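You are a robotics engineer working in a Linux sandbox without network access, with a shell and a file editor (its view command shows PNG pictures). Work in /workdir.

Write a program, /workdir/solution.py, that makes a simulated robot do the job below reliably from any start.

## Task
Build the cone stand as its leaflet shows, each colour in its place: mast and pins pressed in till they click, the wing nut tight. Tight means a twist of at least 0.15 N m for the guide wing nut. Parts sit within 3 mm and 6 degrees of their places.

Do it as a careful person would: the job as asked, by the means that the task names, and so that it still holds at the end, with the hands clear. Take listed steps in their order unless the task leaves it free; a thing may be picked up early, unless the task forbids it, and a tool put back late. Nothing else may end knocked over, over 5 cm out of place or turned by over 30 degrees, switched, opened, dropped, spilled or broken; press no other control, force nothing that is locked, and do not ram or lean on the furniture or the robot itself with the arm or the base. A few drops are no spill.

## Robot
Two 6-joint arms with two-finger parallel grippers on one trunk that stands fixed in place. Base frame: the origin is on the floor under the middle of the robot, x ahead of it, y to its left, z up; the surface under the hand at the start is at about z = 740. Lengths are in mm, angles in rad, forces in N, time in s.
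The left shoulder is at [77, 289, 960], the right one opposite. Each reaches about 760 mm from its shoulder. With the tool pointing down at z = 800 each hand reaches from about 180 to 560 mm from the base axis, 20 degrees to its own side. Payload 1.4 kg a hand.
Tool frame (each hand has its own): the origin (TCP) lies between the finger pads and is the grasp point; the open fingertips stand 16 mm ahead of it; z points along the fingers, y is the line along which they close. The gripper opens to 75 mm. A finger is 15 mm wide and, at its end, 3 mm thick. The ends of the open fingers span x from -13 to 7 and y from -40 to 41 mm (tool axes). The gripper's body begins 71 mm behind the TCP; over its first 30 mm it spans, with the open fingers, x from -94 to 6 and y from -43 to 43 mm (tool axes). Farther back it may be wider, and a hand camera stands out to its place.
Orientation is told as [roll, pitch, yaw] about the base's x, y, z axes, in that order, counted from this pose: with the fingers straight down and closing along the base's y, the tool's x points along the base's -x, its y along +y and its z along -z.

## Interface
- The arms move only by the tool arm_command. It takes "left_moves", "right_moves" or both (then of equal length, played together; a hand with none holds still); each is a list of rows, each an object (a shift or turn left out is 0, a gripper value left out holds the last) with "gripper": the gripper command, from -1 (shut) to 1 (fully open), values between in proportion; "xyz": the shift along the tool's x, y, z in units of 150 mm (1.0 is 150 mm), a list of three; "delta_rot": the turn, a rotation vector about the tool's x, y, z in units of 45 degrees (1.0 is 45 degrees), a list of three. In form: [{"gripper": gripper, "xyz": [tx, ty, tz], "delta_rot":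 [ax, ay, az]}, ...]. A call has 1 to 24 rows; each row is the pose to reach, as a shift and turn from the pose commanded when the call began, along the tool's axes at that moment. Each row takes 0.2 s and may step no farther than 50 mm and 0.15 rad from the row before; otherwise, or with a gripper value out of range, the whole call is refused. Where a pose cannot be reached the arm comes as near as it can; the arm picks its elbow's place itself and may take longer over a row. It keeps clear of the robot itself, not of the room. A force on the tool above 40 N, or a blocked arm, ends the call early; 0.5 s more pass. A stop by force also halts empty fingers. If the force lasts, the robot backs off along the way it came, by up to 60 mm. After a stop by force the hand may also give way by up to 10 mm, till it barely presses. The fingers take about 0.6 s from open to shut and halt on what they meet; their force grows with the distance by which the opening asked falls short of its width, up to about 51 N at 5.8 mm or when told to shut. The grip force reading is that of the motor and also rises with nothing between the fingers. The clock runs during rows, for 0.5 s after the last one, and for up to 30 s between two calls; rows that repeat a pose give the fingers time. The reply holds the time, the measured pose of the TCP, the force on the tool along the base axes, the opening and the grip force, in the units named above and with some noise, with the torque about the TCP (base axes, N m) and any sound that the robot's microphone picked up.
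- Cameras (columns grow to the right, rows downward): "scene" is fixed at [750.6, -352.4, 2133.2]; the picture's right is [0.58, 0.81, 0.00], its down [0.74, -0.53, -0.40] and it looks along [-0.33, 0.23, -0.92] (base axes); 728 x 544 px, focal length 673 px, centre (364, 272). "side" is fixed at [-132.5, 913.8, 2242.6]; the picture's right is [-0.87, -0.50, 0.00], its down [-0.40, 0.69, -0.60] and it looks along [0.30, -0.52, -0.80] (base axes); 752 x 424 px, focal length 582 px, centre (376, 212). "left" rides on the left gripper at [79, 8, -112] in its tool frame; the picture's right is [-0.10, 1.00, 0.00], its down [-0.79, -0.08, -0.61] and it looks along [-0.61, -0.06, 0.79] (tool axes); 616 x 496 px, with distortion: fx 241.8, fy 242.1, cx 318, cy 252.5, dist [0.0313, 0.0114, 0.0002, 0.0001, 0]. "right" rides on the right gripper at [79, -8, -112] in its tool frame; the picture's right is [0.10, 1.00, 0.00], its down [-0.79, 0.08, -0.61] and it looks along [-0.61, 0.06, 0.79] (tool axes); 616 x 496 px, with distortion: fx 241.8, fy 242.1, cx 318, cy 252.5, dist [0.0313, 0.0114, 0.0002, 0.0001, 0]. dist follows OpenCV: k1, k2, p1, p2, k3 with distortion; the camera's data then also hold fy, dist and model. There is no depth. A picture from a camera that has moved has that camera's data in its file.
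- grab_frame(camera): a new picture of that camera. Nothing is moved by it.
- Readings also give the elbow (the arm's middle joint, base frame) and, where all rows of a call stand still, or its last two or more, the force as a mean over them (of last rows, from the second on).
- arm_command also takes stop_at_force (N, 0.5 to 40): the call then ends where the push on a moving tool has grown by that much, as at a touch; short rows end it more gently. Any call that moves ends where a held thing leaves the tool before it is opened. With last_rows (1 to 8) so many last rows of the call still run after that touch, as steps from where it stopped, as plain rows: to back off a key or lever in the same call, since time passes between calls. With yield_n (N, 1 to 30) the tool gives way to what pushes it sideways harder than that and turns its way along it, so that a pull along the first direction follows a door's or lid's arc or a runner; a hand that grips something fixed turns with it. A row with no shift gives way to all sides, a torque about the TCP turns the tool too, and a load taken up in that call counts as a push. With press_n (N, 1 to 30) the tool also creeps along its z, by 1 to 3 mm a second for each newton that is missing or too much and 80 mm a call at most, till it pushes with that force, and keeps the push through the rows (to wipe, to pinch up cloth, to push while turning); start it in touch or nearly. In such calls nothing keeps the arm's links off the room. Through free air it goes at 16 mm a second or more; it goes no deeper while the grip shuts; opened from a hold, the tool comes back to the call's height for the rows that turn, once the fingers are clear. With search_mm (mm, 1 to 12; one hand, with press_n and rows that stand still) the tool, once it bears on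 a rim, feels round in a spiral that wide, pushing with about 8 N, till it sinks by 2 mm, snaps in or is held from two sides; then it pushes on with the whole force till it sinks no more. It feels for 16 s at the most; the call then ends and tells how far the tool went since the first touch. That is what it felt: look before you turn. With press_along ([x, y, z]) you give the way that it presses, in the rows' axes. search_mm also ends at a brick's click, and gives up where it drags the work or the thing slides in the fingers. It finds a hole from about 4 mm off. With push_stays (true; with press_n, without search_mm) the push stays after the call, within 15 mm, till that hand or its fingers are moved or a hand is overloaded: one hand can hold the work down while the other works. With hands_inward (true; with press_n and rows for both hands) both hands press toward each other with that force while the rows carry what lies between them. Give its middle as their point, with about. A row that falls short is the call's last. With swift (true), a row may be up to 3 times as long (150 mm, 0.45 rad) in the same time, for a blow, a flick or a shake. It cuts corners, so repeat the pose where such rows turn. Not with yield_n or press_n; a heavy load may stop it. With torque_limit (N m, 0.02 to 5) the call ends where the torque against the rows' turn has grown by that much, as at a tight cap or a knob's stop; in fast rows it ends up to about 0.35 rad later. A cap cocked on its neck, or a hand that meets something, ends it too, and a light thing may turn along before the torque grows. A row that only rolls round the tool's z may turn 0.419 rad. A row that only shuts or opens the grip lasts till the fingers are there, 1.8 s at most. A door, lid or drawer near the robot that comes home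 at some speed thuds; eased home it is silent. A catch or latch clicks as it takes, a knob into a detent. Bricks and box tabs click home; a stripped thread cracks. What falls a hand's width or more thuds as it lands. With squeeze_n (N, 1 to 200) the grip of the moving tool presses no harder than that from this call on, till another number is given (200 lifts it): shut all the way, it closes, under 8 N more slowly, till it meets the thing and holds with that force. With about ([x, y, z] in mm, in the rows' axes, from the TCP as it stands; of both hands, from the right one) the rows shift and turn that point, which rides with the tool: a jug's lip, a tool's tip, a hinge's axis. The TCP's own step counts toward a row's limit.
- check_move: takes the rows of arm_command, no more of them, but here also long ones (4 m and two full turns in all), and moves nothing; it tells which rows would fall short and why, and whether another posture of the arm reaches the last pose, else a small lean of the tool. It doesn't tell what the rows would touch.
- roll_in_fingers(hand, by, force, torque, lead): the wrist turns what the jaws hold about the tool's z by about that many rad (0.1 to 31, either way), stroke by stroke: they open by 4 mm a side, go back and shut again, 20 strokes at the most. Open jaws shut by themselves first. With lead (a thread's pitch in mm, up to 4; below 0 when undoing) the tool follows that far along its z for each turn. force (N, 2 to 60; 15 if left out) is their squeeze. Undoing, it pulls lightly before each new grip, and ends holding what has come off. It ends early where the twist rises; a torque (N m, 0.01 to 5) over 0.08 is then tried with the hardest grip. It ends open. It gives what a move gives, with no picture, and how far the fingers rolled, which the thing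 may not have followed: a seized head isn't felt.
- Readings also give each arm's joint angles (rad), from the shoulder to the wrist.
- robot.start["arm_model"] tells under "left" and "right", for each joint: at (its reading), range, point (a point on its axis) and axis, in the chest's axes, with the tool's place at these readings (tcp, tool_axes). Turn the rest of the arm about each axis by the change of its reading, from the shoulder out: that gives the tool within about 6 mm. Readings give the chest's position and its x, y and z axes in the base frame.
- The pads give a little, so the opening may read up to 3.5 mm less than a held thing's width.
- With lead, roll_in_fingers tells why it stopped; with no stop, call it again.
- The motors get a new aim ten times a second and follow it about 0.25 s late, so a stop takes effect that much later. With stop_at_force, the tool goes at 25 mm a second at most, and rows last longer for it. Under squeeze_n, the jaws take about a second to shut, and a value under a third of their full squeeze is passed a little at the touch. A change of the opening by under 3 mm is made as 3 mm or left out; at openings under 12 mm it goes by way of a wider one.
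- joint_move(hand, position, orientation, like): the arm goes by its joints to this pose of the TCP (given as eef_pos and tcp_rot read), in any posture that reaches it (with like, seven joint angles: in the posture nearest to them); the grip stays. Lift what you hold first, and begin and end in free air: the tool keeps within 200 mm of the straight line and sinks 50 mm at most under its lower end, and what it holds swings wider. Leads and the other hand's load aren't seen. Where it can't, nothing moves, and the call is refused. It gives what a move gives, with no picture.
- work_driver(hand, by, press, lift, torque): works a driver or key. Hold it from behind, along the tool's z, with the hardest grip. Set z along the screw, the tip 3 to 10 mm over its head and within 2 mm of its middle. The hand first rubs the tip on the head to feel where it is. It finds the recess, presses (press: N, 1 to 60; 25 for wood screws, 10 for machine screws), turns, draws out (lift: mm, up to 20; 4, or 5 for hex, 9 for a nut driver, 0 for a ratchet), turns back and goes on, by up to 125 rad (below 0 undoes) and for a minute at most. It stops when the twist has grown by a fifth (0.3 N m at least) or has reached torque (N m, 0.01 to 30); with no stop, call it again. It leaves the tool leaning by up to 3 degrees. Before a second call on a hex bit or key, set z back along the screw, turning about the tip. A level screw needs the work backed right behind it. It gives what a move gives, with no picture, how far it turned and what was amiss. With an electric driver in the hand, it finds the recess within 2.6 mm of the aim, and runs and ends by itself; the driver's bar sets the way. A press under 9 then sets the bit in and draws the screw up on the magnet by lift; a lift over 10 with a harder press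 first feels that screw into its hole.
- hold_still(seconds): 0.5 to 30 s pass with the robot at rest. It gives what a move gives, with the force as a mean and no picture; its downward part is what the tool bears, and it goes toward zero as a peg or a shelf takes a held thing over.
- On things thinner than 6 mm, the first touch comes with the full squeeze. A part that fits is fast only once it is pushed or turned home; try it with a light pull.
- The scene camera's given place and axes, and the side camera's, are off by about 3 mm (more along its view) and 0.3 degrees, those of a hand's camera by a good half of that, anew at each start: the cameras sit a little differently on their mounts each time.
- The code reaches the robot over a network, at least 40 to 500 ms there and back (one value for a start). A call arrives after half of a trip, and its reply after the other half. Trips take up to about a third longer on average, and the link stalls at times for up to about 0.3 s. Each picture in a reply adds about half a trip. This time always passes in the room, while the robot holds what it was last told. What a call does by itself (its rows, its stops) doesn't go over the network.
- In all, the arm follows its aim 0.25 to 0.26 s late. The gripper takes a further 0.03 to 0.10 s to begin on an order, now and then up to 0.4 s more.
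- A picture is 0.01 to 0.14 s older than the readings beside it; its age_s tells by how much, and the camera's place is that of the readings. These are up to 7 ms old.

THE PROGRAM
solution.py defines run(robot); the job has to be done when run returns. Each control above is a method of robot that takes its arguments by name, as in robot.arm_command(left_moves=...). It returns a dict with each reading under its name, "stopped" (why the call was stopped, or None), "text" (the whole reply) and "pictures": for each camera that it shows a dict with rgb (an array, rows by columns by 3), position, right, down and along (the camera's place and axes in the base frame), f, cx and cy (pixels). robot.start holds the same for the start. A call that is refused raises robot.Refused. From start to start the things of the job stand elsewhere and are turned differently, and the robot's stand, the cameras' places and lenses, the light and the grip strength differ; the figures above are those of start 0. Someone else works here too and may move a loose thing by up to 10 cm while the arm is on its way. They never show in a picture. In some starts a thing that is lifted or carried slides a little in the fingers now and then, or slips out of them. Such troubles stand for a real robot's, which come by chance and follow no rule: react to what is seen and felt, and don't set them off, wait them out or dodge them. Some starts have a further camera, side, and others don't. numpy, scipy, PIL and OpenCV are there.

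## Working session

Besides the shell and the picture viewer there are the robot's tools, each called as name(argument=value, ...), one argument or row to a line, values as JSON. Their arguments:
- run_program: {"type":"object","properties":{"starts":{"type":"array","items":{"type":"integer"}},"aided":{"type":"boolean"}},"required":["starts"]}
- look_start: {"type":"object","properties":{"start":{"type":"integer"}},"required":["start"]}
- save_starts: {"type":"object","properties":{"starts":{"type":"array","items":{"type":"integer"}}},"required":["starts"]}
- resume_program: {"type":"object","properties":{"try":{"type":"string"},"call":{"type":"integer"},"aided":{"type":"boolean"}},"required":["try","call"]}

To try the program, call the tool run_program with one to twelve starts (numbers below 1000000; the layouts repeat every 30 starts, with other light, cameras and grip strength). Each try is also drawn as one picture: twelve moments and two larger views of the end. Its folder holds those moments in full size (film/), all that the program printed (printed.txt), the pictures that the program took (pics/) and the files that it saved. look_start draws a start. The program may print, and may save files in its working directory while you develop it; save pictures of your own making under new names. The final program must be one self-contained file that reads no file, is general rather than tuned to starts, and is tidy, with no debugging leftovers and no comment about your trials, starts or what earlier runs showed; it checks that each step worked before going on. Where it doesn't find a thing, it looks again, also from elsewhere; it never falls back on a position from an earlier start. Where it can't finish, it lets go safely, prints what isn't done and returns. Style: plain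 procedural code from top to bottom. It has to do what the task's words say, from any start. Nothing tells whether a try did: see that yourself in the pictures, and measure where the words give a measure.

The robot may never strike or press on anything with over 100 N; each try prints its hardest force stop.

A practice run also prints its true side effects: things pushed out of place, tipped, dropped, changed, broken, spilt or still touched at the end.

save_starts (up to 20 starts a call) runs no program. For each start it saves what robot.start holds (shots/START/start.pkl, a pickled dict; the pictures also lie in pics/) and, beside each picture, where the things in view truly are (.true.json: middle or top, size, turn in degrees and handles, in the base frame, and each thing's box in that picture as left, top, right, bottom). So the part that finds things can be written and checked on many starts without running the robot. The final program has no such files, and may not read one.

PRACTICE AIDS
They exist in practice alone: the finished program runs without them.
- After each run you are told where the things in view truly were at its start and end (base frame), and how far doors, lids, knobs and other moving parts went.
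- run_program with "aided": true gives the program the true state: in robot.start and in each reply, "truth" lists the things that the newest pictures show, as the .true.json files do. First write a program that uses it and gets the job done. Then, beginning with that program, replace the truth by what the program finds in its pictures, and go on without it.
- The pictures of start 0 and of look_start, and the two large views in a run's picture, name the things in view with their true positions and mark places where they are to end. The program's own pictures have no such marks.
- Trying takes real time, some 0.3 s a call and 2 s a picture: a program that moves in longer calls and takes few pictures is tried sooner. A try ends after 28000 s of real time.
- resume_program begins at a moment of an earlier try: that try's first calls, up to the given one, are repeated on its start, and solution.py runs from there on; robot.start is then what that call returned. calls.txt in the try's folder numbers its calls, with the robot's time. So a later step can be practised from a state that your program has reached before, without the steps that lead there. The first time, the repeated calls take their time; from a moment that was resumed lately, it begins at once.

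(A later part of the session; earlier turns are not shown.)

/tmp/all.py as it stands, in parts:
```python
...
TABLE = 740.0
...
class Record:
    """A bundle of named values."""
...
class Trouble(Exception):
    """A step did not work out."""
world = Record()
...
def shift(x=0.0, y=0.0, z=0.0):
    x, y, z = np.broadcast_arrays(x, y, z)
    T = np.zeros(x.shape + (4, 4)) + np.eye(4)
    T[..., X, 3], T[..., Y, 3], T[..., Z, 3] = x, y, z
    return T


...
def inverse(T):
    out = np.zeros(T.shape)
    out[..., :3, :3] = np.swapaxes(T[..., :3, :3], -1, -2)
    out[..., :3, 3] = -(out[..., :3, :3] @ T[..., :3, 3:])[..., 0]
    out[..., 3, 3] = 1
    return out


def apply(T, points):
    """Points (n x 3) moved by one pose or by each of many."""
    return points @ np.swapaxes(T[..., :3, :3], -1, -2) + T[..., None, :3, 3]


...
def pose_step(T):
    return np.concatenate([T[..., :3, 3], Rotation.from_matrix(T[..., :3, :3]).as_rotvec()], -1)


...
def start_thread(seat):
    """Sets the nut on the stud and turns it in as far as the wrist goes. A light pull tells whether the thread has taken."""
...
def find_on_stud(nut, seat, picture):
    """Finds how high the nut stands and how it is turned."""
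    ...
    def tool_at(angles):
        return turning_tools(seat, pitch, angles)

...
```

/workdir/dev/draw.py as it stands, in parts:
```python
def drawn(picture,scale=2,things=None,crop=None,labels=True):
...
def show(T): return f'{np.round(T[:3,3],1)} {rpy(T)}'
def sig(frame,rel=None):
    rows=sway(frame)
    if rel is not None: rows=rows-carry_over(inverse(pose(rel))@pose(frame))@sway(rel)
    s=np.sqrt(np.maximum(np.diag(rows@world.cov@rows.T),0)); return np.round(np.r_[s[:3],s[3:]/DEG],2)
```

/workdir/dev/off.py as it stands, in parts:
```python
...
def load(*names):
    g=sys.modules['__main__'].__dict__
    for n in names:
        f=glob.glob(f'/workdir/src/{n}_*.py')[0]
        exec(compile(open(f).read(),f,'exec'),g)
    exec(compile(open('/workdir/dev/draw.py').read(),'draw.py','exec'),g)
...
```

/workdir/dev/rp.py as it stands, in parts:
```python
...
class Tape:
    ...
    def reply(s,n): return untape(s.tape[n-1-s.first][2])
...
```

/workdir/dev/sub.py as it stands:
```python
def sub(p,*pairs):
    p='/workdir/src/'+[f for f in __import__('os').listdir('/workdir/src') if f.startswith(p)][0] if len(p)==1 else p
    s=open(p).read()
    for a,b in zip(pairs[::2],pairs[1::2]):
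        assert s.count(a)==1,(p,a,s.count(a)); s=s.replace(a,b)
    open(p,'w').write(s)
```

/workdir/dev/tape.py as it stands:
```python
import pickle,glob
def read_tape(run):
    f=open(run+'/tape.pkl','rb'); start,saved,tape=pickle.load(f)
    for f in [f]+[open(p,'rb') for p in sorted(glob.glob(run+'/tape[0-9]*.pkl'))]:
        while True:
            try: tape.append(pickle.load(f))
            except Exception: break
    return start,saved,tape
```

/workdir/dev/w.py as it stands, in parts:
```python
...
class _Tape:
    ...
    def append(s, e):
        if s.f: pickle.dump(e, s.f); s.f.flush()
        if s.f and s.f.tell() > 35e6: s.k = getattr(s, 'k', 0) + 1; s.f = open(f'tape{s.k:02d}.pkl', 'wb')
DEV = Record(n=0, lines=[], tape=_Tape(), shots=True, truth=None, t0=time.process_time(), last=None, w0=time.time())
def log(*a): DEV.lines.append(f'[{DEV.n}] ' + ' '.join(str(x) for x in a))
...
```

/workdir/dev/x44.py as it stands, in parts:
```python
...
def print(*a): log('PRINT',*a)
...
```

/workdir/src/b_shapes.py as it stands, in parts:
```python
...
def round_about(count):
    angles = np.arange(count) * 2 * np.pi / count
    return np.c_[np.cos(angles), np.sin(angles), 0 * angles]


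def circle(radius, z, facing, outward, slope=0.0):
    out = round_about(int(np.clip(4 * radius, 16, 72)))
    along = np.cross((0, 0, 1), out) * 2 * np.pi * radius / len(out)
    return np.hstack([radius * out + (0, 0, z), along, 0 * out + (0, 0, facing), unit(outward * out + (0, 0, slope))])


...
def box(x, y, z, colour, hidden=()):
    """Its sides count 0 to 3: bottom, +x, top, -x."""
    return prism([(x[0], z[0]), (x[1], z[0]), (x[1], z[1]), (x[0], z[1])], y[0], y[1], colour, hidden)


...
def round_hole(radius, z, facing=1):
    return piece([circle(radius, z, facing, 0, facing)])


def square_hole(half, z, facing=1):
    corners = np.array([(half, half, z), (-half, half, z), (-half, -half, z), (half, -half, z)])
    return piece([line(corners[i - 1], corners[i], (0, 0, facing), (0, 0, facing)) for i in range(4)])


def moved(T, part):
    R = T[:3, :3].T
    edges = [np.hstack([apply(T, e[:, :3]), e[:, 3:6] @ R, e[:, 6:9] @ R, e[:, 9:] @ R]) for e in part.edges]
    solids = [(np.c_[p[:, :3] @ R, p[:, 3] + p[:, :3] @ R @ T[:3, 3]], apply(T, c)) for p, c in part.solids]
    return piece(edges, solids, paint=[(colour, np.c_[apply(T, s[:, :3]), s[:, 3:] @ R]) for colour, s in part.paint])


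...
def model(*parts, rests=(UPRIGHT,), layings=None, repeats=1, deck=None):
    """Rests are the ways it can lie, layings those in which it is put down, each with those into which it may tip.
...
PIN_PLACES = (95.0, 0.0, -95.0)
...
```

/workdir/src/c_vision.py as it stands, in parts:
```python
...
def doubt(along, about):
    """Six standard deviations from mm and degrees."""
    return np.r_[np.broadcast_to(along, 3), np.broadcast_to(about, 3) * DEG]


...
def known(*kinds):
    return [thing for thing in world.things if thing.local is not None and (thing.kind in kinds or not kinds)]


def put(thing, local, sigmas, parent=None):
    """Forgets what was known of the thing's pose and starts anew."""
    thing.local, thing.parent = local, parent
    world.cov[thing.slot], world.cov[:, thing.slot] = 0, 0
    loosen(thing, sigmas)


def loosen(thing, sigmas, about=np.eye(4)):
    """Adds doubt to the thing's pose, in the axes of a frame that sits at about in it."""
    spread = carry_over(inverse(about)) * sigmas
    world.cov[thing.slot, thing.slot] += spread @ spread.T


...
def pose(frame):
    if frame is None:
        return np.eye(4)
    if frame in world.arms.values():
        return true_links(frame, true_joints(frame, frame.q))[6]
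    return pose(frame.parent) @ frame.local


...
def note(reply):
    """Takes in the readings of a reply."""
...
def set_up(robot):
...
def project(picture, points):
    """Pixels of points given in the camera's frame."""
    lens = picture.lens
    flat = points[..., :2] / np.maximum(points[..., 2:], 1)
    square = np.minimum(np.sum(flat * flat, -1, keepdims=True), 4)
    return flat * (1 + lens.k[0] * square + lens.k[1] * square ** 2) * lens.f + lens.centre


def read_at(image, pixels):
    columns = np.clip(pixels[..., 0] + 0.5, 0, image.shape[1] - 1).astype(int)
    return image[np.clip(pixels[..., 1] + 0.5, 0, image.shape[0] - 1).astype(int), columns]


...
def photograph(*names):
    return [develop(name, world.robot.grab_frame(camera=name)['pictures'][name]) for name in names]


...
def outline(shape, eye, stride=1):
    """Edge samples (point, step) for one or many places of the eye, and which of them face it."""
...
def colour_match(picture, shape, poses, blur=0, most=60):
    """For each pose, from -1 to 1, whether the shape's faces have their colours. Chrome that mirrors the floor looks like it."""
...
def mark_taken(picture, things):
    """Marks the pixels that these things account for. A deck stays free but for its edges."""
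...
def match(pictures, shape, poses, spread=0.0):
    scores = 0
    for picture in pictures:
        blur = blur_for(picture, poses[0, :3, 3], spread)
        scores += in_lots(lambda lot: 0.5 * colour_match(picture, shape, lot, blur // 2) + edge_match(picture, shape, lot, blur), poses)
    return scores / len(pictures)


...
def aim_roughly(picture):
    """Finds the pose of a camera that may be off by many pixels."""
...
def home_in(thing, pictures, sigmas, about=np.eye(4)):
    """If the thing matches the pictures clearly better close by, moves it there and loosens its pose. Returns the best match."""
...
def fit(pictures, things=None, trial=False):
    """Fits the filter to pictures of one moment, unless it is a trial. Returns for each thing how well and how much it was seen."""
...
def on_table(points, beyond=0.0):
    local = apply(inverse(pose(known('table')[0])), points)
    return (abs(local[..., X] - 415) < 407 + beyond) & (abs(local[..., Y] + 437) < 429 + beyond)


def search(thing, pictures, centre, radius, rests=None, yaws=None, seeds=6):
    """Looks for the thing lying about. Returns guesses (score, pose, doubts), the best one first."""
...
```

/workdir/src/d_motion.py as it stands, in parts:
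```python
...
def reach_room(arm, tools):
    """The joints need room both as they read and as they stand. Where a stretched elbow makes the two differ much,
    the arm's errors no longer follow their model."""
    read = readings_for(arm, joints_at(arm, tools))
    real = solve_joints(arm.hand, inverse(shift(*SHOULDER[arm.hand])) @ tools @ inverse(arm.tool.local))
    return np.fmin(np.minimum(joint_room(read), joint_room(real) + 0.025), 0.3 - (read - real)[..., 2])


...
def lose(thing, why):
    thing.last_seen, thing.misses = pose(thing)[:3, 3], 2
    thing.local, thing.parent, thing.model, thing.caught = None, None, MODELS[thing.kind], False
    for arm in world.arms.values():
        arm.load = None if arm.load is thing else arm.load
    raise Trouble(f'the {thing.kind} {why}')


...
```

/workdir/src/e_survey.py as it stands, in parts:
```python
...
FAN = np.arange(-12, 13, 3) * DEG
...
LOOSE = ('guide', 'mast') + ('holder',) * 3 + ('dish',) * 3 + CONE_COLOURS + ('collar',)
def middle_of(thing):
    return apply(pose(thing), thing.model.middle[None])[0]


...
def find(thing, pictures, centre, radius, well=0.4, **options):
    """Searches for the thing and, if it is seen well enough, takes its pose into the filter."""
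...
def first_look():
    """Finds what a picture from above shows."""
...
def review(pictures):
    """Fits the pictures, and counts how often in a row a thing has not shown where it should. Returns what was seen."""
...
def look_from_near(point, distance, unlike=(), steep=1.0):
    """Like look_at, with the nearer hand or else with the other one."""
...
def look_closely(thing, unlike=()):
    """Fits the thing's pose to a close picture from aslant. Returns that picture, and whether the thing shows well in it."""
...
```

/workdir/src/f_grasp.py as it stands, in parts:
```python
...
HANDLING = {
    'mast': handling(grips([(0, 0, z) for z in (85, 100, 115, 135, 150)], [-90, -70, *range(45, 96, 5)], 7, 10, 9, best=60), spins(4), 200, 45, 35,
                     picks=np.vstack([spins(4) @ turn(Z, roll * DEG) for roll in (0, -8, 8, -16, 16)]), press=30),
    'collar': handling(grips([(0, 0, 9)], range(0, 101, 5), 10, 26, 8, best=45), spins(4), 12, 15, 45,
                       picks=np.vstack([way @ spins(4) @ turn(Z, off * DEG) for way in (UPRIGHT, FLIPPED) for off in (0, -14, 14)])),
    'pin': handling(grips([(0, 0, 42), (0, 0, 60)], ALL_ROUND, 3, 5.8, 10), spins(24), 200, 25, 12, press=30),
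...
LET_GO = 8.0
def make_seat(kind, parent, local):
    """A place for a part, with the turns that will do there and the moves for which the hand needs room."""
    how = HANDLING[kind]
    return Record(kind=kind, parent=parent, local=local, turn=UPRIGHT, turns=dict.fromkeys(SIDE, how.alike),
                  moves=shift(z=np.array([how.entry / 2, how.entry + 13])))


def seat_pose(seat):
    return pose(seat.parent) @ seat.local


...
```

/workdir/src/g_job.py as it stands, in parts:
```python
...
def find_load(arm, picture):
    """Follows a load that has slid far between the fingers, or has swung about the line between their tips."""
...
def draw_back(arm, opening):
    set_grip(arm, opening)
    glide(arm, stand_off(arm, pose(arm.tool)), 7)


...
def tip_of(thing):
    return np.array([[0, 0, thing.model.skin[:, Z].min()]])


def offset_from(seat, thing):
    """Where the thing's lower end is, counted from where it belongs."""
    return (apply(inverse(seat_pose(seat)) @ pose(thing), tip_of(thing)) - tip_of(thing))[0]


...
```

```bash
cd /workdir && grep -n "^def home_in" -A26 src/c_vision.py && grep -n "^def aim_roughly" -A26 src/c_vision.py && grep -n "^def fit" -A62 src/c_vision.py | cut -d- -f2- | cut -c1-170
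```

```text
492:def home_in(thing, pictures, sigmas, about=np.eye(4)):
493-    """If the thing matches the pictures clearly better close by, moves it there and loosens its pose. Returns the best match."""
494-    start = pose(thing) @ about
495-    for picture in pictures:
496-        mark_taken(picture, ())
497-    reach = np.linalg.norm(sigmas[:3]) + 0.5 * np.linalg.norm(sigmas[3:]) * thing.model.radius
498-
499-    def score(steps, scale):
500-        return (match(pictures, thing.model, start @ step_pose(steps) @ inverse(about), 0.4 * reach * scale)
501-                - 0.004 * np.sum(np.square(steps / (sigmas + 1e-9)), 1))
502-
503-    step, best = climb(score, np.diag(sigmas), rounds=8)
504-    gain = best - score(np.zeros((1, 6)), 0.06)[0]
505-    log('  home', thing.kind, '%.2f gain %.2f' % (best, gain), step / doubt(1, 1))
506-    if gain > 0.08:
507-        thing.local = thing.local @ about @ step_pose(step) @ inverse(about)
508-        loosen(thing, 0.6 * sigmas, about)
509-    return best
510-
511-
512-def edge_peaks(picture, pixels, normals, reach):
513-    """Offsets and strengths of the three clearest edges along each normal."""
514-    steps = np.arange(-2 * reach - 4, 2 * reach + 5) * 0.5
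515-    profile = 0
516-    for aside in (-1, 0, 1):
517-        at = (pixels[:, None] + steps[:, None] * normals[:, None] + aside * normals[:, None, ::-1] * (-1, 1)).astype(np.float32)
518-        profile = profile + cv2.remap(picture.rgb, at[..., 0], at[..., 1], cv2.INTER_CUBIC, borderMode=cv2.BORDER_REPLICATE) / 3
472:def aim_roughly(picture):
473-    """Finds the pose of a camera that may be off by many pixels."""
474-    rows = sway(picture.camera)
475-    spread = root(rows @ world.cov @ rows.T)
476-    angle = np.linalg.norm(spread[3:5]) + np.linalg.norm(spread[:2]) / 400
477-    if angle * picture.lens.f[0] < 5:
478-        return
479-    mark_taken(picture, ())
480-    marks = [(thing, inverse(picture.pose) @ pose(thing)) for thing in known()
481-             if thing.kind not in ('table', 'pin', 'washer', 'nut') and thing.model.paint]
482-
483-    def score(steps, scale):
484-        cameras = picture.pose @ inverse(step_pose(steps))
485-        return sum(match([picture], thing.model, cameras @ view, 0.6 * scale * angle * np.linalg.norm(view[:3, 3]))
486-                   for thing, view in marks)
487-
488-    nudge(rows, climb(score, spread, rounds=7, count=200)[0])
489-    picture.pose = pose(picture.camera)
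490-
491-
492-def home_in(thing, pictures, sigmas, about=np.eye(4)):
493-    """If the thing matches the pictures clearly better close by, moves it there and loosens its pose. Returns the best match."""
494-    start = pose(thing) @ about
495-    for picture in pictures:
496-        mark_taken(picture, ())
497-    reach = np.linalg.norm(sigmas[:3]) + 0.5 * np.linalg.norm(sigmas[3:]) * thing.model.radius
498-
585:def fit(pictures, things=None, trial=False):
    """Fits the filter to pictures of one moment, unless it is a trial. Returns for each thing how well and how much it was seen."""
    things = known() if things is None else things
    sights = [sight for picture in pictures for sight in sights_of(picture, [t for t in things if t.kind not in ROUGH])]
    if not sights:
        return {}
    rows = np.vstack([sight.rows for sight in sights])
    prior = rows @ world.cov @ rows.T
    for i, sight in enumerate(sights):
        sight.block = slice(6 * i, 6 * i + 6)
        trace(sight)
        prior[sight.block, sight.block] += sight_floor(sight)
        sight.spread = np.sqrt(np.sum(sight.moves @ prior[sight.block, sight.block] * sight.moves, 1)).clip(0.5, 5)
        sight.trusted = True
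    scales = [scale for scale in (1, 0.6, 0.35, 0.2) if scale * max(sight.spread.max() for sight in sights) > 0.8] + [0, 0]
    for last, scale in enumerate(scales, 1 - len(scales)):
        for sight in sights:
            trace(sight)
            sight.kernel = np.maximum(scale * sight.spread, 0.55)[:, None]
            offsets, strengths = edge_peaks(sight.picture, sight.pixels, sight.normals, int(2 * sight.kernel.max() + 1.5))
            sight.offsets = offsets + (sight.moves @ sight.step)[:, None]
            sight.merits = np.clip((strengths - 3) / 10, 0, 1) * strengths / np.maximum(strengths[:, :1], 1e-6)
        for _ in range(3):
            certainty, pull = np.zeros(prior.shape), np.zeros(len(prior))
            for sight in sights:
                odds = sight.merits * np.exp(-0.5 * ((sight.offsets - (sight.moves @ sight.step)[:, None]) / sight.kernel) ** 2)
                odds /= odds.sum(1, keepdims=True) + 0.1
                sight.quality = odds.sum(1) @ sight.weights / (sight.weights.sum() + 1e-6)
                sight.trusted &= last < 0 or sight.quality > 0.33
                weights = sight.trusted * 0.3 * sight.weights / sight.kernel[:, 0] ** 2
                certainty[sight.block, sight.block] = sight.moves.T @ (sight.moves * (weights * odds.sum(1))[:, None])
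                pull[sight.block] = sight.moves.T @ (weights * np.sum(odds * sight.offsets, 1))
            system = np.eye(len(prior)) + certainty @ prior
            lever = np.linalg.solve(system, pull)
            for sight in sights:
                sight.step = prior[sight.block] @ lever
    if not trial:
        gain = world.cov @ rows.T
        correct(gain @ lever)
        world.cov -= gain @ np.linalg.solve(system, certainty) @ gain.T
        world.cov = (world.cov + world.cov.T) / 2
    verdicts = {}
    for picture in pictures:
        picture.pose, picture.sights = pose(picture.camera), [sight for sight in sights if sight.picture is picture]
    for sight in sights:
        good, amount = verdicts.get(sight.thing, (0, 0))
        verdicts[sight.thing] = (good + sight.quality * sight.weights.sum(), amount + sight.weights.sum())
    return {thing: (good / (amount + 1e-6), amount) for thing, (good, amount) in verdicts.items()}


ROUGH = ('table', 'leaflet', 'neighbours', 'trunk')


# ---------------------------------------------------------------- searching

def floor_under(points, without=None):
    """The height of the table, or of the deck that lies on it, under these points."""
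    height = np.full(points.shape[:-1], TABLE)
    for thing in known():
        if thing.model.deck and thing is not without:
            half_x, half_y, top = thing.model.deck
            local = apply(inverse(pose(thing)), points)
            height = np.where((abs(local[..., X]) < half_x) & (abs(local[..., Y]) < half_y), TABLE + top, height)
```

```bash
cd /workdir && cat > /tmp/p1.py <<'EOF'
import sys; sys.path.insert(0,'/workdir/dev')
from sub import sub
sub('g', '''def find_load(arm, picture):''', '''def find_load(arm, pictures):''',
'''    mark_taken(picture, ())
    scores = match([picture], thing.model, pose(arm.tool) @ tried, 1.5) - handicaps - ~held
''', '''    for picture in pictures:
        mark_taken(picture, ())
    scores = match(pictures, thing.model, pose(arm.tool) @ tried, 1.5) - handicaps - ~held
''',
'''def check_load(arm, picture=None):
    """Looks where the thing sits in the fingers, in which it may have slid, and at what lies round it."""
    thing, gripped = arm.load, inverse(arm.nominal)
    picture = picture or photograph(arm.hand)[0]
    loosen(thing, doubt((0.25, 0.1, 0.25), (0.1, 0.3, 0.2)), gripped)
    quality, amount = fit([picture], [thing], trial=True).get(thing, (1, 0))
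    if quality < 0.6:
        kept = thing.local
        find_load(arm, picture)
        rocking = min(1, 20 / thing.model.radius)
        home_in(thing, [picture], doubt((3, 0.3, 3), (rocking, 5, 2 * rocking)), gripped)
        if np.prod(fit([picture], [thing], trial=True).get(thing, (0, 0))) < quality * amount:
            thing.local = kept
    review([picture])
    log('in hand', show(thing.local @ gripped), sig(thing, arm.tool))
''', '''def check_load(arm, pictures=None):
    """Looks where the thing sits in the fingers, in which it may have slid, and at what lies round it.
    Of several pictures only the last is new. Returns the pictures."""
    thing, gripped = arm.load, inverse(arm.nominal)
    pictures = pictures or photograph(arm.hand)
    loosen(thing, doubt((0.25, 0.1, 0.25), (0.1, 0.3, 0.2)), gripped)
    quality, amount = fit(pictures[-1:], [thing], trial=True).get(thing, (1, 0))
    if quality < 0.6:
        kept = thing.local
        find_load(arm, pictures)
        if HANDLING[thing.kind].pinch and colour_match(pictures[0], thing.model, pose(thing)[None])[0] < -0.3:
            slipped(arm)
        rocking = min(1, 20 / thing.model.radius)
        home_in(thing, pictures, doubt((3, 0.3, 3), (rocking, 5, 2 * rocking)), gripped)
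        if np.prod(fit(pictures[-1:], [thing], trial=True).get(thing, (0, 0))) < quality * amount:
            thing.local = kept
    review(pictures[-1:])
    log('in hand', show(thing.local @ gripped), sig(thing, arm.tool))
    return pictures
''', '''    check_load(arm)
    point = apply(pose(arm.load), tip_of(arm.load))[0]
''', '''    own = check_load(arm)
    point = apply(pose(arm.load), tip_of(arm.load))[0]
''', '''        check_load(arm, picture)
''', '''        check_load(arm, own + [picture])
''', '''    draw_back(arm, arm.width + LET_GO)
    if thing.kind in ('mast', 'pin', 'nut'):
''', '''    draw_back(arm, arm.width + LET_GO)
    if thing.kind == 'nut':
        return None
    if thing.kind in ('mast', 'pin'):
''', '''> 2.4 + 0.2 * world.variety ** 3''', '''> 2.0 + 0.25 * world.variety ** 2''')
sub('d', '''    if arm.load and (arm.opening < 0.4 * arm.width or arm.load.kind == 'pad' and max(arm.squeezes) < 0.4):
        world.slip = arm, arm.load
        lose(arm.load, 'has left the fingers')
''', '''    if arm.load and arm.opening < 0.4 * arm.width:
        slipped(arm)
''', '''def command(arm, commands''', '''def slipped(arm):
    world.slip = arm, arm.load
    lose(arm.load, 'has left the fingers')


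def command(arm, commands''')
sub('c', '''        arm.squeezes = arm.squeezes[-1], reply[hand + '_finger_force']
''', '', ', squeezes=(0, 0))', ')')
sub('h', '''            room = reach_room(arm, tools)
''', '''            room = np.minimum(reach_room(arm, tools), reach_room(arm, shift(z=OVER_WINGS) @ tools) + 0.02)
''', '''ROUND_WINGS = 48.0
''', '''ROUND_WINGS, OVER_WINGS = 48.0, 28.0
''', 'shift(z=28) @ tool_at(first)', 'shift(z=OVER_WINGS) @ tool_at(first)', 'shift(z=28) @ pose(arm.tool)', 'shift(z=OVER_WINGS) @ pose(arm.tool)',
'''def guide_skew(picture):''', '''def shows_on_stud(nut, seat):
    """Whether a nut that has got away is on the stud after all, as seen from two sides."""
    picture = look_from_near(seat_pose(seat)[:3, 3] + (0, 0, 12), 140, steep=0.8)
    if picture:
        review([picture])
        find_on_stud(nut, seat, picture)
        home_in(nut, [picture], doubt(0.3, (3, 3, 5)))
        if fit([picture], [nut]).get(nut, (0, 0))[0] > 0.55 and look_closely(nut, [picture.direction])[1]:
            return True
    nut.local = nut.parent = None
    return False


def guide_skew(picture):''', '''    if not nut.built:
        start_thread(seat)
''', '''    if nut.local is None and nut.last_seen is not None and np.linalg.norm(nut.last_seen - seat_pose(seat)[:3, 3]) < 25:
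        nut.built = shows_on_stud(nut, seat)
    if not nut.built:
        start_thread(seat)
''')
sub('e', '''        elif thing.local is None and thing.kind in LOOSE:
''', '''        elif thing.local is None and thing.kind == 'mast':
            thing.last_seen = rack_place()
            find(thing, pictures, thing.last_seen, 110)
        elif thing.local is None and thing.kind in LOOSE:
''', '''def find_missing(pictures):''', '''def rack_place():
    """The rack, on which the mast and the guide are laid out, stands between the base and the robot."""
    return middle_of(*known('rack')) if known('rack') else pose(world.base)[:3, 3] - (160, 0, 0)


def find_missing(pictures):''', '''            find(thing, pictures, middle + ((-60, -290, 0) if thing.kind == 'board' else (-160, 0, 0)), 100, yaws=FAN)
''', '''            find(thing, pictures, middle + (-60, -290, 0) if thing.kind == 'board' else rack_place(), 100, yaws=FAN)
''', '''    sweep = sweep[np.argsort(np.linalg.norm(sweep - centre, axis=1))][:None if everywhere else 1]
''', '''    sweep = np.vstack([(*centre[:2], TABLE), sweep[np.argsort(np.linalg.norm(sweep - centre, axis=1))]])
    sweep = sweep[on_table(sweep)][:None if everywhere else 1]
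''', '''        for guide in known('guide'):
            guide.last_seen, guide.local, guide.misses = middle_of(guide), None, 2
        lose(mast, 'does not show its ends')
''', '''        for thing in known('guide', 'mast'):
            thing.last_seen, thing.local, thing.misses = rack_place(), None, 2
        raise Trouble('the mast does not show its ends')
''')
EOF
python3 /tmp/p1.py; grep -n "^def on_table" -A6 src/c_vision.py; grep -n "^def search" -A42 src/c_vision.py | cut -d- -f2- | cut -c1-170; grep -rn squeezes dev/*.py | head -3
cat > /tmp/a1.py <<'EOF'
import sys; sys.path.insert(0,'/workdir/dev'); import rp, glob, re
def go(run,c,own,other,kind,z):
    t=ck(f'/workdir/runs/{run}/ck_{c:04d}.bin')
    arm=next(a for a in world.arms.values() if a.load); mast,=known('mast'); seat=make_seat(kind,mast,shift(z=z))
    for n in range(c+1,other+1):
        if n in own: ps=check_load(arm,[t.picture(n)]); print(n,offset_from(seat,arm.load),show(arm.load.local@inverse(arm.nominal)))
        elif n==other:
            p=t.picture(n); aim_roughly(p); check_load(arm,ps+[p]); print(n,offset_from(seat,arm.load),show(arm.load.local@inverse(arm.nominal)),fit([p],[arm.load],trial=True).values())
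        else: note(t.reply(n))
    return drawn(p,2)
a=go('049_start165',709,(715,716),718,'guide',215)
cv2.imwrite('/tmp/s.png',a[380:780,300:1000])
EOF
OMP_NUM_THREADS=1 python3 /tmp/a1.py
```

```text
657:def on_table(points, beyond=0.0):
658-    local = apply(inverse(pose(known('table')[0])), points)
659-    return (abs(local[..., X] - 415) < 407 + beyond) & (abs(local[..., Y] + 437) < 429 + beyond)
660-
661-
662-def search(thing, pictures, centre, radius, rests=None, yaws=None, seeds=6):
663-    """Looks for the thing lying about. Returns guesses (score, pose, doubts), the best one first."""
662:def search(thing, pictures, centre, radius, rests=None, yaws=None, seeds=6):
    """Looks for the thing lying about. Returns guesses (score, pose, doubts), the best one first."""
    shape = thing.model
    centred = shift(*-shape.middle)
    pitch = float(np.clip(shape.radius / 9, 3, 12)) if thing.kind not in ('mast', 'guide', 'rack', 'pin') else 5.0
    x, y = np.meshgrid(*[np.arange(-r, r + 1, pitch) for r in np.broadcast_to(radius, 2)])
    places = np.c_[x.ravel(), y.ravel(), 0 * x.ravel()] + (*centre[:2], 0)
    fixture = shape.deck or thing.kind in ROUGH
    places = places if fixture else places[on_table(places, 30 * (pictures[-1].name != 'scene'))]
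    places[:, Z] = TABLE if fixture else floor_under(places, thing)
    for picture in pictures:
        mark_taken(picture, [other for other in known() if other is not thing and other.kind not in ('table', 'neighbours')
                             and not (other.kind == 'rack' and thing.kind in ('mast', 'guide'))])
    found = []
    for rest in (shape.rests if rests is None else rests) if len(places) else ():
        period = 2 * np.pi / (1 if abs(rest[Z, Z]) < 0.999 else shape.repeats or 1e9)
        turns = np.arange(0, period, np.clip(1.3 * pitch / shape.radius, 3 * DEG, 20 * DEG)) if yaws is None else yaws
        lying = shift(z=-apply(rest @ centred, shape.skin)[:, Z].min() - 30 * (thing.kind == 'table')) @ rest @ centred
        height = (lying @ np.r_[shape.middle, 1])[Z]
        fits = 0
        for picture in pictures:
            points = apply(inverse(picture.pose), places + (0, 0, height))
            pixels = project(picture, points)
            size = int(np.clip(0.3 * shape.radius * picture.lens.f[0] / np.abs(points[:, Z]).mean(), 2, 12))
            hints = cv2.dilate(likeness(picture, next(iter(shape.paint)), 1) * ~picture.taken, np.ones((size, size)))
            fits = fits + read_at(hints, pixels) * in_sight(picture, points, pixels)
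        likely = places if fixture else places[fits > 0.4 * fits.max()]
        likely = likely[world.random.permutation(len(likely))[:6000]]
        for yaw in turns if len(likely) else ():
            poses = shift(*likely.T) @ turn(Z, yaw) @ lying
            scores = in_lots(lambda lot: sum(colour_match(picture, shape, lot, blur_for(picture, likely[0], pitch / 2), 24)
                                             for picture in pictures), poses)
            poses = poses[np.argsort(-scores)[:30 + 8000 // len(turns)]]
            scores = match(pictures, shape, poses, pitch / 2)
            found += [(scores[i], poses[i].copy(), rest, height) for i in np.argsort(-scores)[:3 + 40 // len(turns)]]
    chosen = []
    for _, T, rest, height in sorted(found, key=lambda entry: -entry[0]):
        if len(chosen) < seeds and all(mismatch(shape, T, other) > 0.35 * min(shape.radius, 60) for other, _, _ in chosen):
            chosen.append((T, rest, height))
    return sorted((settle_guess(thing, pictures, *guess, pitch) for guess in chosen), key=lambda entry: -entry[0])


def mismatch(shape, A, B):
dev/t_ends0.py:8:    t=ck(run+'/ck_%04d.bin'%c[0]); DEV.shots=False; [a.__dict__.setdefault('squeezes',(0,0)) for a in world.arms.values()]; m,=known('mast'); r,=known('rack')
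715 [-0.42  1.26 23.45] [-1.7  0.1  2. ] [ 0.6 -1.5  0.3]
716 [-0.16  1.31 23.29] [-1.9  0.1  2.3] [ 0.7 -1.6  0.3]
718 [-3.61  1.36 25.34] [-0.6  0.2 -1.2] [0.6 0.2 0. ] dict_values([(np.float64(0.8045000359543554), np.float64(153.4127272264485)), (np.float64(0.8142274594372928), np.float64(84.10326062975986)), (np.float64(0.8702407339853249), np.float64(84.91720911161255))])
```

View /tmp/s.png

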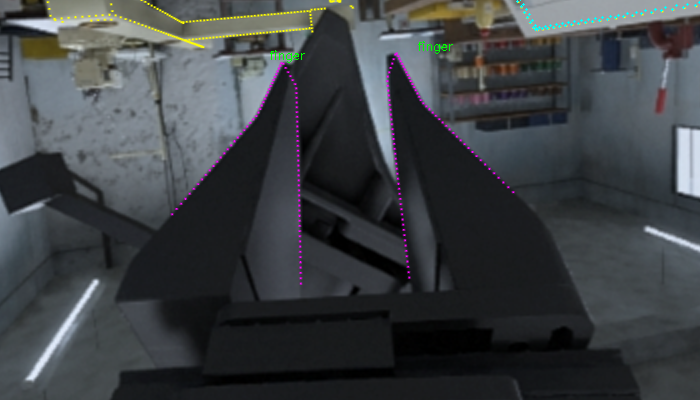

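```bash
cd /workdir && for r in runs/049_start*; do echo ${r#runs/} $(sed -n '/STEP guide/,/STEP washer/p' $r/log.txt | grep -c sink) $(sed -n '/STEP guide/,/STEP washer/p' $r/log.txt | grep "PLAN" | tail -1 | cut -c14-40) $(sed -n '/STEP guide/,/above guide/p' $r/log.txt | grep "in hand" | tail -1 | cut -d']' -f1-3); done; cat > /tmp/a1.py <<'EOF'
import sys; sys.path.insert(0,'/workdir/dev'); import rp, glob, re
t=ck('/workdir/runs/049_start165/ck_0709.bin')
arm=next(a for a in world.arms.values() if a.load)
note(t.reply(714)); p=t.picture(715)
fit([p],[arm.load],trial=True); a=drawn(p,2)
arm.load.local=arm.nominal; 
g=arm.load
view=inverse(p.pose)@pose(g)
b=cv2.resize(p.rgb.clip(0,255).astype(np.uint8)[...,::-1],None,fx=2,fy=2,interpolation=cv2.INTER_CUBIC).copy()
s,f=outline(g.model,inverse(view)[:3,3])
for u in project(p,apply(view,s[f,:3])): cv2.circle(b,tuple((u*2+.5).round().astype(int)),1,(0,0,255),-1)
cv2.imwrite('/tmp/s.png',np.vstack([a[100:520][::-1,::-1],b[100:520][::-1,::-1]]))
EOF
OMP_NUM_THREADS=1 python3 /tmp/a1.py
```

```text
049_start150 6 ide ('right', 15, '1.4', '[ [774] in hand [-0.3 -0. 3.3] [ 0.2 -0.7 -0.3
049_start152 5 ide ('right', 16, '1.2', '[ [687] in hand [-0.3 -0.1 2.3] [-0.1 -0.1 -0.2
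049_start155 5 ide ('right', 14, '1.1', '[ [646] in hand [ 0.8 -0.3 -0.2] [ 0.3 0.2 -0.1
049_start157 4 ide ('right', 14, '1.1', '[ [794] in hand [-1. -0.1 0.8] [-0.1 -1.2 0.1
049_start159 4 ide ('right', 15, '1.6', '[ [916] in hand [-0.6 -0. 1.2] [-0.1 -0.4 0.2
049_start162 5 ide ('right', 16, '1.3', '[ [840] in hand [-1. 0.1 2.7] [ 0.3 -0.5 0.2
049_start163 4 ide ('right', 16, '1.3', '[ [731] in hand [-0.1 -0.1 2.3] [-0.2 0. -0.1
049_start165 69 ide ('right', 13, '1.2', '[ [707] in hand [-1.6 0.1 1.7] [ 0.5 -1.4 0.3
049_start166 5 ide ('left', 13, '1.2', '[3 [717] in hand [1. 0.2 0.2] [0.2 0.3 0.
049_start167 4 ide ('right', 16, '1.3', '[ [889] in hand [ 0.2 -0.1 1. ] [-0.3 -0.1 -0.3
049_start168 7 ide ('left', 13, '1.3', '[3 [821] in hand [-1.6 -0.1 1.5] [-0.6 -1.6 -0.3
049_start169 5 ide ('right', 14, '1.1', '[ [655] in hand [-1.3 -0.1 0.8] [ 0.1 -0.4 -0.
```

View /tmp/s.png

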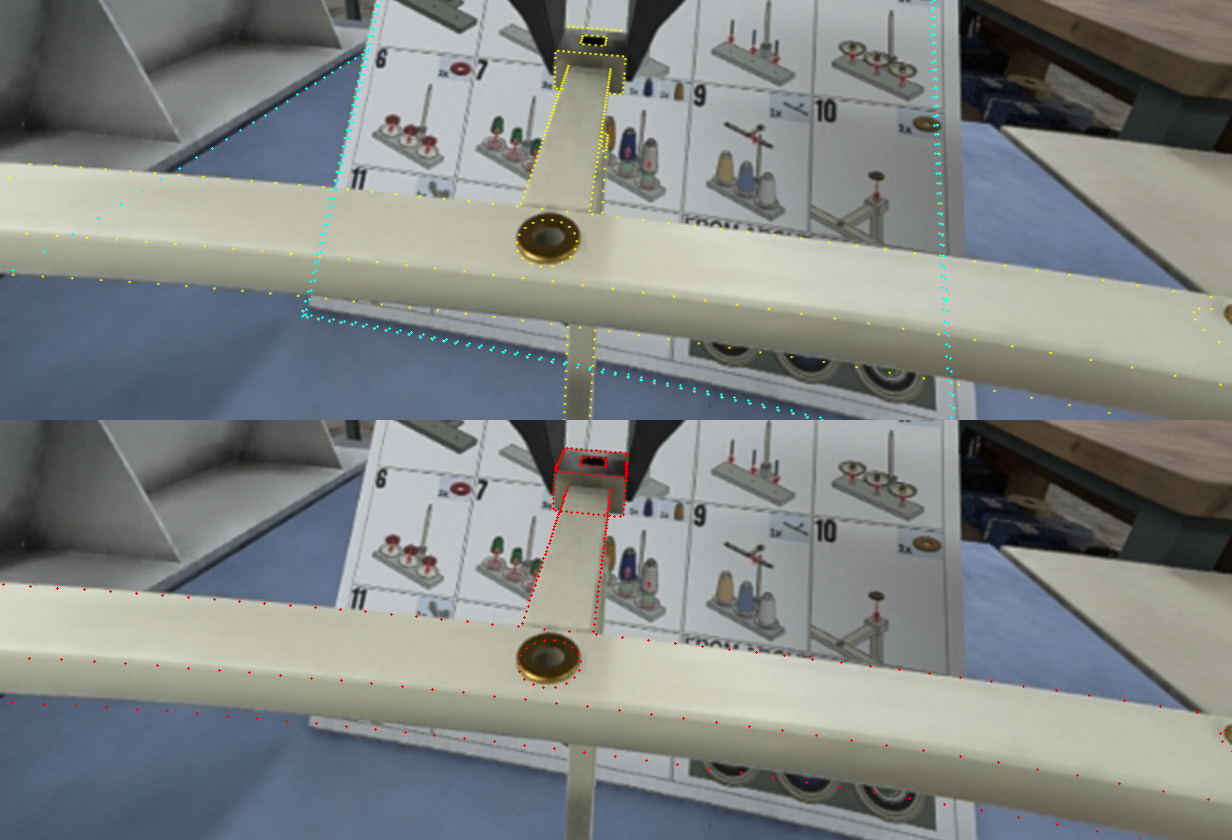

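```bash
cd /workdir && cat > /tmp/a1.py <<'EOF'
import sys; sys.path.insert(0,'/workdir/dev'); import rp, glob, re
def gm(s,e,st,r):
    return model(box((-82+s, -68-s), (-108, 108), (s, 8-s), 'cream'), box((-68-s, -10), (-6+st, 6-st), (st, 8-st), 'cream', hidden=(1, 3)),
                   box((-10, 10), (-10, 10), (0, 12), 'cream'), square_hole(3.65, 12), square_hole(3.65, 0, -1),
                   *[moved(shift(-75, y), round_hole(r, e)) for y in PIN_PLACES])
opts=[(0,8,0,4.7),(0.2,8.6,0,4.7),(0.35,8.6,0,4.7),(0.5,8.6,0,4.7),(0.35,8.6,0.15,4.7),(0.35,8.6,0,5),(0.35,8.3,0,5),(0.35,8.9,0,5)]
res={o:[] for o in opts}
for r in sorted(glob.glob('/workdir/runs/049_*')):
    L=open(r+'/log.txt').read()
    c=int(re.search(r'\[(\d+)\] CHECKPOINT above guide',L).group(1))
    n=max(int(x) for x in re.findall(r'\[(\d+)\] in hand',L) if int(x)<=c)
    for o in opts:
        t=ck(f'{r}/ck_{c:04d}.bin'); arm=next(a for a in world.arms.values() if a.load); g=arm.load
        note(t.reply(n-1)); p=t.picture(n); g.model=gm(*o)
        put(g,arm.nominal,doubt((2,.3,2),(.7,2,1)),arm.tool)
        for _ in range(3): loosen(g,doubt((.5,.1,.5),(.1,.5,.2))); q=fit([p],[g])[g]
        s=pose_step(g.local@inverse(arm.nominal))/doubt(1,1)
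        res[o].append([q[0],s[0],s[2],s[4]])
for o in opts: a=np.array(res[o]); print(o,a.mean(0).round(2),a.std(0).round(2))
EOF
OMP_NUM_THREADS=1 python3 /tmp/a1.py; for r in runs/049_start*; do sed -n '/STEP guide/,/above guide/p' $r/log.txt | grep "\] off" | tail -1; done | tr -d '[]' | awk '{x+=$3;z+=$5;p+=$7;n++}END{print x/n,z/n,p/n}'
```

```text
(0, 8, 0, 4.7) [ 0.73 -0.91  2.29 -0.55] [0.04 0.86 1.41 0.63]
(0.2, 8.6, 0, 4.7) [0.77 0.27 0.43 0.08] [0.04 0.64 0.99 0.39]
(0.35, 8.6, 0, 4.7) [ 0.77  1.2  -1.06  0.6 ] [0.04 0.71 0.63 0.3 ]
(0.5, 8.6, 0, 4.7) [ 0.74  2.01 -2.39  1.04] [0.03 0.97 1.25 0.64]
(0.35, 8.6, 0.15, 4.7) [ 0.77  1.18 -1.07  0.58] [0.04 0.71 0.87 0.37]
(0.35, 8.6, 0, 5) [ 0.76  1.07 -0.91  0.5 ] [0.04 0.72 0.8  0.35]
(0.35, 8.3, 0, 5) [ 0.77  1.19 -1.07  0.59] [0.03 0.7  0.66 0.29]
(0.35, 8.9, 0, 5) [ 0.75  0.93 -0.69  0.41] [0.04 0.91 1.6  0.69]
0.0416667 -0.00833333 -0.025
```

```bash
cd /workdir && cat > /tmp/p1.py <<'EOF'
import sys; sys.path.insert(0,'/workdir/dev')
from sub import sub
sub('b', "model(box((-82, -68), (-108, 108), (0, 8), 'cream'), box((-68, -10),", "model(box((-81.8, -68.2), (-108, 108), (0.2, 7.8), 'cream'), box((-68.2, -10),",
 "round_hole(4.7, 8))", "round_hole(4.7, 8.5))")
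EOF
python3 /tmp/p1.py; cat > /tmp/a1.py <<'EOF'
import sys; sys.path.insert(0,'/workdir/dev'); import rp, glob, re
pos=[];neg=[]
for r in sorted(glob.glob('/workdir/runs/049_*')):
    L=open(r+'/log.txt').read()
    for c in map(int,re.findall(r'\[(\d+)\] CHECKPOINT above pad',L)[::2]):
        n=max(int(x) for x in re.findall(r'\[(\d+)\] in hand',L) if int(x)<=c)
        t=ck(f'{r}/ck_{c:04d}.bin'); arm=next(a for a in world.arms.values() if a.load); g=arm.load
        note(t.reply(n-1)); p=t.picture(n); mark_taken(p,())
        pos.append(colour_match(p,g.model,pose(g)[None])[0])
        n=min(int(x) for x in re.findall(r'\[(\d+)\] CONFIRM pad',L) if int(x)>c)
        note(t.reply(n-1)); p=t.picture(n)
        try: check_load(arm,[p]); neg.append(colour_match(p,g.model,pose(g)[None])[0])
        except Trouble: neg.append(-9)
print(np.round(pos,2),np.round(neg,2))
EOF
OMP_NUM_THREADS=1 python3 /tmp/a1.py; ls dev | grep -i "first\|look\|scene" 
```

```text
[ 0.88  0.81  0.54 -0.42  0.93  0.41  0.89  0.96  0.51  0.61  0.25 -0.2   0.05  0.23  0.75  0.97  0.94  0.8   0.97  0.73  0.99  0.75  0.92  0.18] [ 0.22 -9.   -9.   -9.   -9.   -9.   -9.    0.7  -9.   -9.   -9.   -9.   -9.   -9.   -9.    0.62  0.38 -9.   -9.   -9.    0.18 -9.   -9.   -9.  ]
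```

```bash
cd /workdir && grep -n "^def tints" -B22 -A32 src/c_vision.py | cut -d- -f2- | cut -c1-170; cat > /tmp/a1.py <<'EOF'
import sys; sys.path.insert(0,'/workdir/dev'); import rp, glob, re
tiles=[]
for r in sorted(glob.glob('/workdir/runs/049_*')):
    L=open(r+'/log.txt').read()
    for c in map(int,re.findall(r'\[(\d+)\] CHECKPOINT above pad',L)[::2]):
        n=max(int(x) for x in re.findall(r'\[(\d+)\] in hand',L) if int(x)<=c)
        t=ck(f'{r}/ck_{c:04d}.bin'); arm=next(a for a in world.arms.values() if a.load); g=arm.load
        note(t.reply(n-1)); p=t.picture(n); mark_taken(p,())
        s=colour_match(p,g.model,pose(g)[None])[0]
        if s<0.3:
            px=project(p,apply(inverse(p.pose)@pose(g),18*round_about(12)+(0,0,6)))
            print(r[-3:],n,'%.2f'%s,np.median(read_at(p.rgb,px),0),np.median(read_at(p.tints,px),0) if isinstance(p.tints,np.ndarray) else [np.median(read_at(x,px)) for x in p.tints])
EOF
OMP_NUM_THREADS=1 python3 /tmp/a1.py
```

```text
def robot_balls(arm):
    frames = true_links(arm, true_joints(arm, arm.q))
    balls = hand_balls(arm.hand, arm.opening)
    centres, radii = arm_balls(frames)
    return np.vstack([apply(pose(arm.tool), balls[:, :3]), centres]), np.r_[balls[:, 3], radii]


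def robot_depth(picture):
    """For each pixel, the depth from which on the robot hides things. The border counts as hidden."""
    depth = np.full(picture.rgb.shape[:2], np.inf, np.float32)
    centres, radii = (np.concatenate(part) for part in zip(*map(robot_balls, world.arms.values())))
    centres = apply(inverse(picture.pose), centres)
    for i in np.argsort(-centres[:, Z]):
        x, y, z = centres[i]
        if z > radii[i] + 12 and np.hypot(x, y) < 1.7 * z + radii[i]:
            size = (radii[i] + 1.0) * picture.lens.f[0] * np.linalg.norm(centres[i]) / z ** 2 + 1
            cv2.circle(depth, [int(v) for v in project(picture, centres[i]).round()], int(size + 0.5), z - radii[i], -1)
    depth[:4], depth[-4:], depth[:, :4], depth[:, -4:] = 0, 0, 0, 0
    return depth


272:def tints(rgb):
    logs = np.log(rgb + 8)
    return np.stack([logs[..., 0] - logs[..., 1], logs[..., 2] - logs[..., 1], logs.mean(-1)], -1)


def balance(picture):
    """Gains that give the table top, the commonest colour on the table's plane, its usual look."""
    camera = picture.camera
    tables = known('table')
    x, y = np.meshgrid(np.linspace(-1, 1, 36), np.linspace(-1, 1, 36))
    grid = np.c_[x.ravel(), y.ravel(), 0 * x.ravel()]
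    spots = apply(pose(tables[0]), grid * (400, 410, 0) + (415, -425, 0)) if tables else grid * (320, 380, 0) + (540, -30, TABLE)
    seen = apply(inverse(picture.pose), spots)
    pixels = project(picture, seen)
    free = in_sight(picture, seen, pixels)
    for thing in known():
        free[free] = ~hidden_by(thing, picture.pose[:3, 3], spots[free] + (0, 0, 1), -6 * (thing.kind != 'table'))
    if free.sum() < 30:
        return camera.gain if camera.gain is not None else np.ones(3)
    colours = read_at(cv2.blur(picture.rgb, (3, 3)), pixels[free])
    scaled = tints(colours) / (0.035, 0.045, 0.35)
    alike = max(cKDTree(scaled).query_ball_point(scaled[::3], 1), key=len)
    camera.gain = TABLE_RGB / np.maximum(np.median(colours[alike], 0), 5)
    return camera.gain


def develop(name, data):
    lens = Record(f=np.array([data['f'], data.get('fy', data['f'])]), centre=np.array([data['cx'], data['cy']]),
                  k=data.get('dist', (0, 0)))
    camera = world.cameras[name]
    if name in SIDE:
        q = solve_joints(name, inverse(shift(*SHOULDER[name])) @ given_pose(data) @ inverse(camera.mount))
        if abs(q - world.arms[name].q).max() > 0.8 * DEG:
152 398 -0.42 [96.25 81.85 85.73] [0.11 0.05 4.56]
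162 456 0.25 [100.49  83.87  82.26] [0.16 0.04 4.54]
162 564 -0.20 [75.98 58.49 63.04] [0.22 0.06 4.33]
163 397 0.05 [91.16 70.86 67.11] [0.24 0.02 4.45]
163 476 0.23 [81.95 53.57 57.02] [0.37 0.05 4.23]
169 393 0.18 [84.4  66.   71.57] [0.22 0.07 4.41]
```

```bash
cd /workdir && cat > /tmp/p1.py <<'EOF'
import sys; sys.path.insert(0,'/workdir/dev')
from sub import sub
sub('g', "if HANDLING[thing.kind].pinch and colour_match(", "if arm.squeeze < 0.4 and colour_match(")
EOF
python3 /tmp/p1.py; sed -n '150,200p' src/c_vision.py; ls dev/*.py | tr '\n' ' ' | sed 's/dev\///g' | cut -c1-1500
```

```text
    world.cov[rest, rest] += np.diag((1 - kept ** 2) * ARM_DOUBT[3] ** 2)
    arm.q, arm.lead = q, arm.lead - moved_by


def note(reply):
    """Takes in the readings of a reply."""
    for hand, arm in world.arms.items():
        T = shift(*np.subtract(reply[hand + '_eef_pos'], SHOULDER[hand]))
        T[:3, :3] = Rotation.from_euler('xyz', reply[hand + '_tcp_rot']).as_matrix() @ turn(Y, np.pi)[:3, :3]
        q = solve_joints(hand, T)
        note_joints(arm, np.delete(reply[hand + '_joint angles'], 2) if np.isnan(q).any() else q)
        arm.opening = float(reply[hand + '_width'])
        arm.force = np.array(reply[hand + '_ft_force'], float)
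        arm.moment = np.array(reply[hand + '_moment'], float)
        for side, tip in zip((1, -1), arm.fingers):
            tip.local = shift(y=side * arm.opening / 2) @ np.diag([1.0, side, 1, 1])
    return reply


def given_pose(data):
    u, _, v = np.linalg.svd(np.array([data['right'], data['down'], data['along']]).T)
    T = shift(*data['position'])
    T[:3, :3] = u @ v
    return T


def set_up(robot):
    world.__dict__.update(robot=robot, cov=np.zeros((0, 0)), frames=[], things=[], arms={}, cameras={},
                          random=np.random.default_rng(0), variety=0.0, shyness=0.0, clicks=0, slip=None)
    for hand in SIDE:
        arm = Record(hand=hand, q=np.delete(robot.start[hand + '_joint angles'], 2), slack=np.zeros(6),
                     lead=np.zeros(6), droop=np.zeros(6), errors=ARM_GUESS.copy(), slot=reserve(ARM_DOUBT.ravel()),
                     load=None, grip_point=np.zeros(3))
        arm.shoulder = add_frame(shift(*SHOULDER[hand]) @ turn(Y, -0.9 * DEG), doubt((10, 6, 3), (0.3, 0.5, 0.3)))
        arm.tool = add_frame(shift(-1.1, 0, 2.1), doubt(0.7, (0.2, 0.3, 0.4)), arm)
        arm.fingers = [Record(model=MODELS['finger'], kind='finger') for _ in range(2)]
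        world.arms[hand] = arm
    note(robot.start)
    for name, data in robot.start['pictures'].items():
        if name in SIDE:
            arm = world.arms[name]
            mount = inverse(links(name, arm.q, shift(*SHOULDER[name]))[6]) @ given_pose(data)
            world.cameras[name] = add_frame(inverse(arm.tool.local) @ mount, doubt((1.5, 1.5, 3), 0.2), arm.tool, gain=None, mount=mount)
            assume(arm.tool, None, links(name, arm.q, shift(*SHOULDER[name]))[6], doubt((5, 6, 5), 90))
        else:
            world.cameras[name] = add_frame(given_pose(data), doubt(3.0, 0.25), gain=None)
    add_thing('trunk', np.eye(4))


# ---------------------------------------------------------------- pictures

ba.py c1.py c10.py c11.py c12.py c13.py c14.py c15.py c2.py c3.py c4.py c5.py c6.py c7.py c8.py c9.py cam.py crop.py draw.py e1.py e2.py e3.py fr.py fr2.py fr3.py job.py k0.py k1.py kin.py lib0.py lib1.py lib2.py mk.py mock.py mock2.py models0.py mont.py nutset.py off.py p1.py plan.py plot.py rp.py rs.py s1.py s10.py s2.py s3.py s4.py s5.py s6.py s7.py s8.py s9.py sheet.py slides.py sub.py t.py t1.py t2.py t_ends0.py t_ends1.py t_mast.py t_nutview.py t_sinks.py tab.py tab2.py tape.py tru.py truth.py tune.py tune2.py vis.py w.py x0.py x1.py x10.py x11.py x12.py x13.py x14.py x15.py x16.py x17.py x2.py x3.py x4.py x40.py x41.py x42.py x44.py x45.py x48.py x5.py x6.py x7.py x8.py x9.py z.py 
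```

```bash
cd /workdir && cat > /tmp/p1.py <<'EOF'
import sys; sys.path.insert(0,'/workdir/dev')
from sub import sub
sub('c', "        arm.opening = float(reply[hand + '_width'])\n", "        arm.opening, arm.squeeze = float(reply[hand + '_width']), float(reply[hand + '_finger_force'])\n")
EOF
python3 /tmp/p1.py; cat > dev/t_survey.py <<'EOF'
"""replays the survey pictures of runs with the present code"""
import sys; sys.path.insert(0,'/workdir/dev'); import rp, glob, re
for r in sys.argv[1:]:
    L=open(r+'/log.txt').read()
    c=int(re.search(r'\[(\d+)\] CHECKPOINT survey',L).group(1))
    t=Tape(r); DEV.shots=False
    names={int(m[0]):m[1] for m in (re.search(r'o(\d+)_(\w+)\.jpg',f).groups() for f in glob.glob(r+'/o00[012]*.jpg')) if int(m[0])<=c}
    set_up(Record(start=t.start))
    for n in range(1,c+1):
        if n not in names: note(t.reply(n)); continue
        if names[n]=='scene':
            def photograph(*a): return [t.picture(n)]
            first_look(); first=[x.kind for x in world.things if x.local is None]
        else:
            p=t.picture(n); aim_roughly(p); review([p]); find_missing([p])
    rack=known('rack')
    print(r[-12:],first,[x.kind for x in world.things if x.local is None],[show(inverse(pose(rack[0]))@pose(m)) for m in known('mast')],flush=True)
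EOF
grep -n "class Tape" -A32 dev/rp.py dev/tape.py | cut -c1-170 | head -50
```

```text
dev/rp.py:12:class Tape:
dev/rp.py-13-    Refused=Refused
dev/rp.py-14-    def __init__(s,run,at=None):
dev/rp.py-15-        s.start,s.saved,s.tape=__import__('tape').read_tape(run); s.first=s.saved[0] if s.saved else 0; s.i=0 if at is None else at-s.first
dev/rp.py-16-    def reply(s,n): return untape(s.tape[n-1-s.first][2])
dev/rp.py-17-    def picture(s,n):
dev/rp.py-18-        (name,data),=s.reply(n)['pictures'].items(); return develop(name,data)
dev/rp.py-19-    def __getattr__(s,name):
dev/rp.py-20-        def call(**k):
dev/rp.py-21-            if s.i>=len(s.tape) or s.tape[s.i][0]!=name: print('tape ends/diverges at',s.i+s.first+1,name); raise Done
dev/rp.py-22-            s.i+=1; return untape(s.tape[s.i-1][2])
dev/rp.py-23-        return call
dev/rp.py-24-def ck(path):
dev/rp.py-25-    run=os.path.dirname(path); n=int(path[-8:-4]); t=Tape(run,n); DEV.n=n; load_world(open(path,'rb').read(),Spy(t)); os.makedirs('/tmp/rp',exist_ok=True); o
dev/rp.py-26-def out(): print('\\n'.join(l[:230] for l in DEV.lines)); DEV.lines.clear()
dev/rp.py-27-''',g)
dev/rp.py-28-exec('''
dev/rp.py-29-class Still:
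dev/rp.py-30-    Refused=Refused; start={}
dev/rp.py-31-def ck0(path): DEV.n=int(path[-8:-4]); DEV.shots=False; load_world(open(path,'rb').read(),Still())
dev/rp.py-32-''',g)
```

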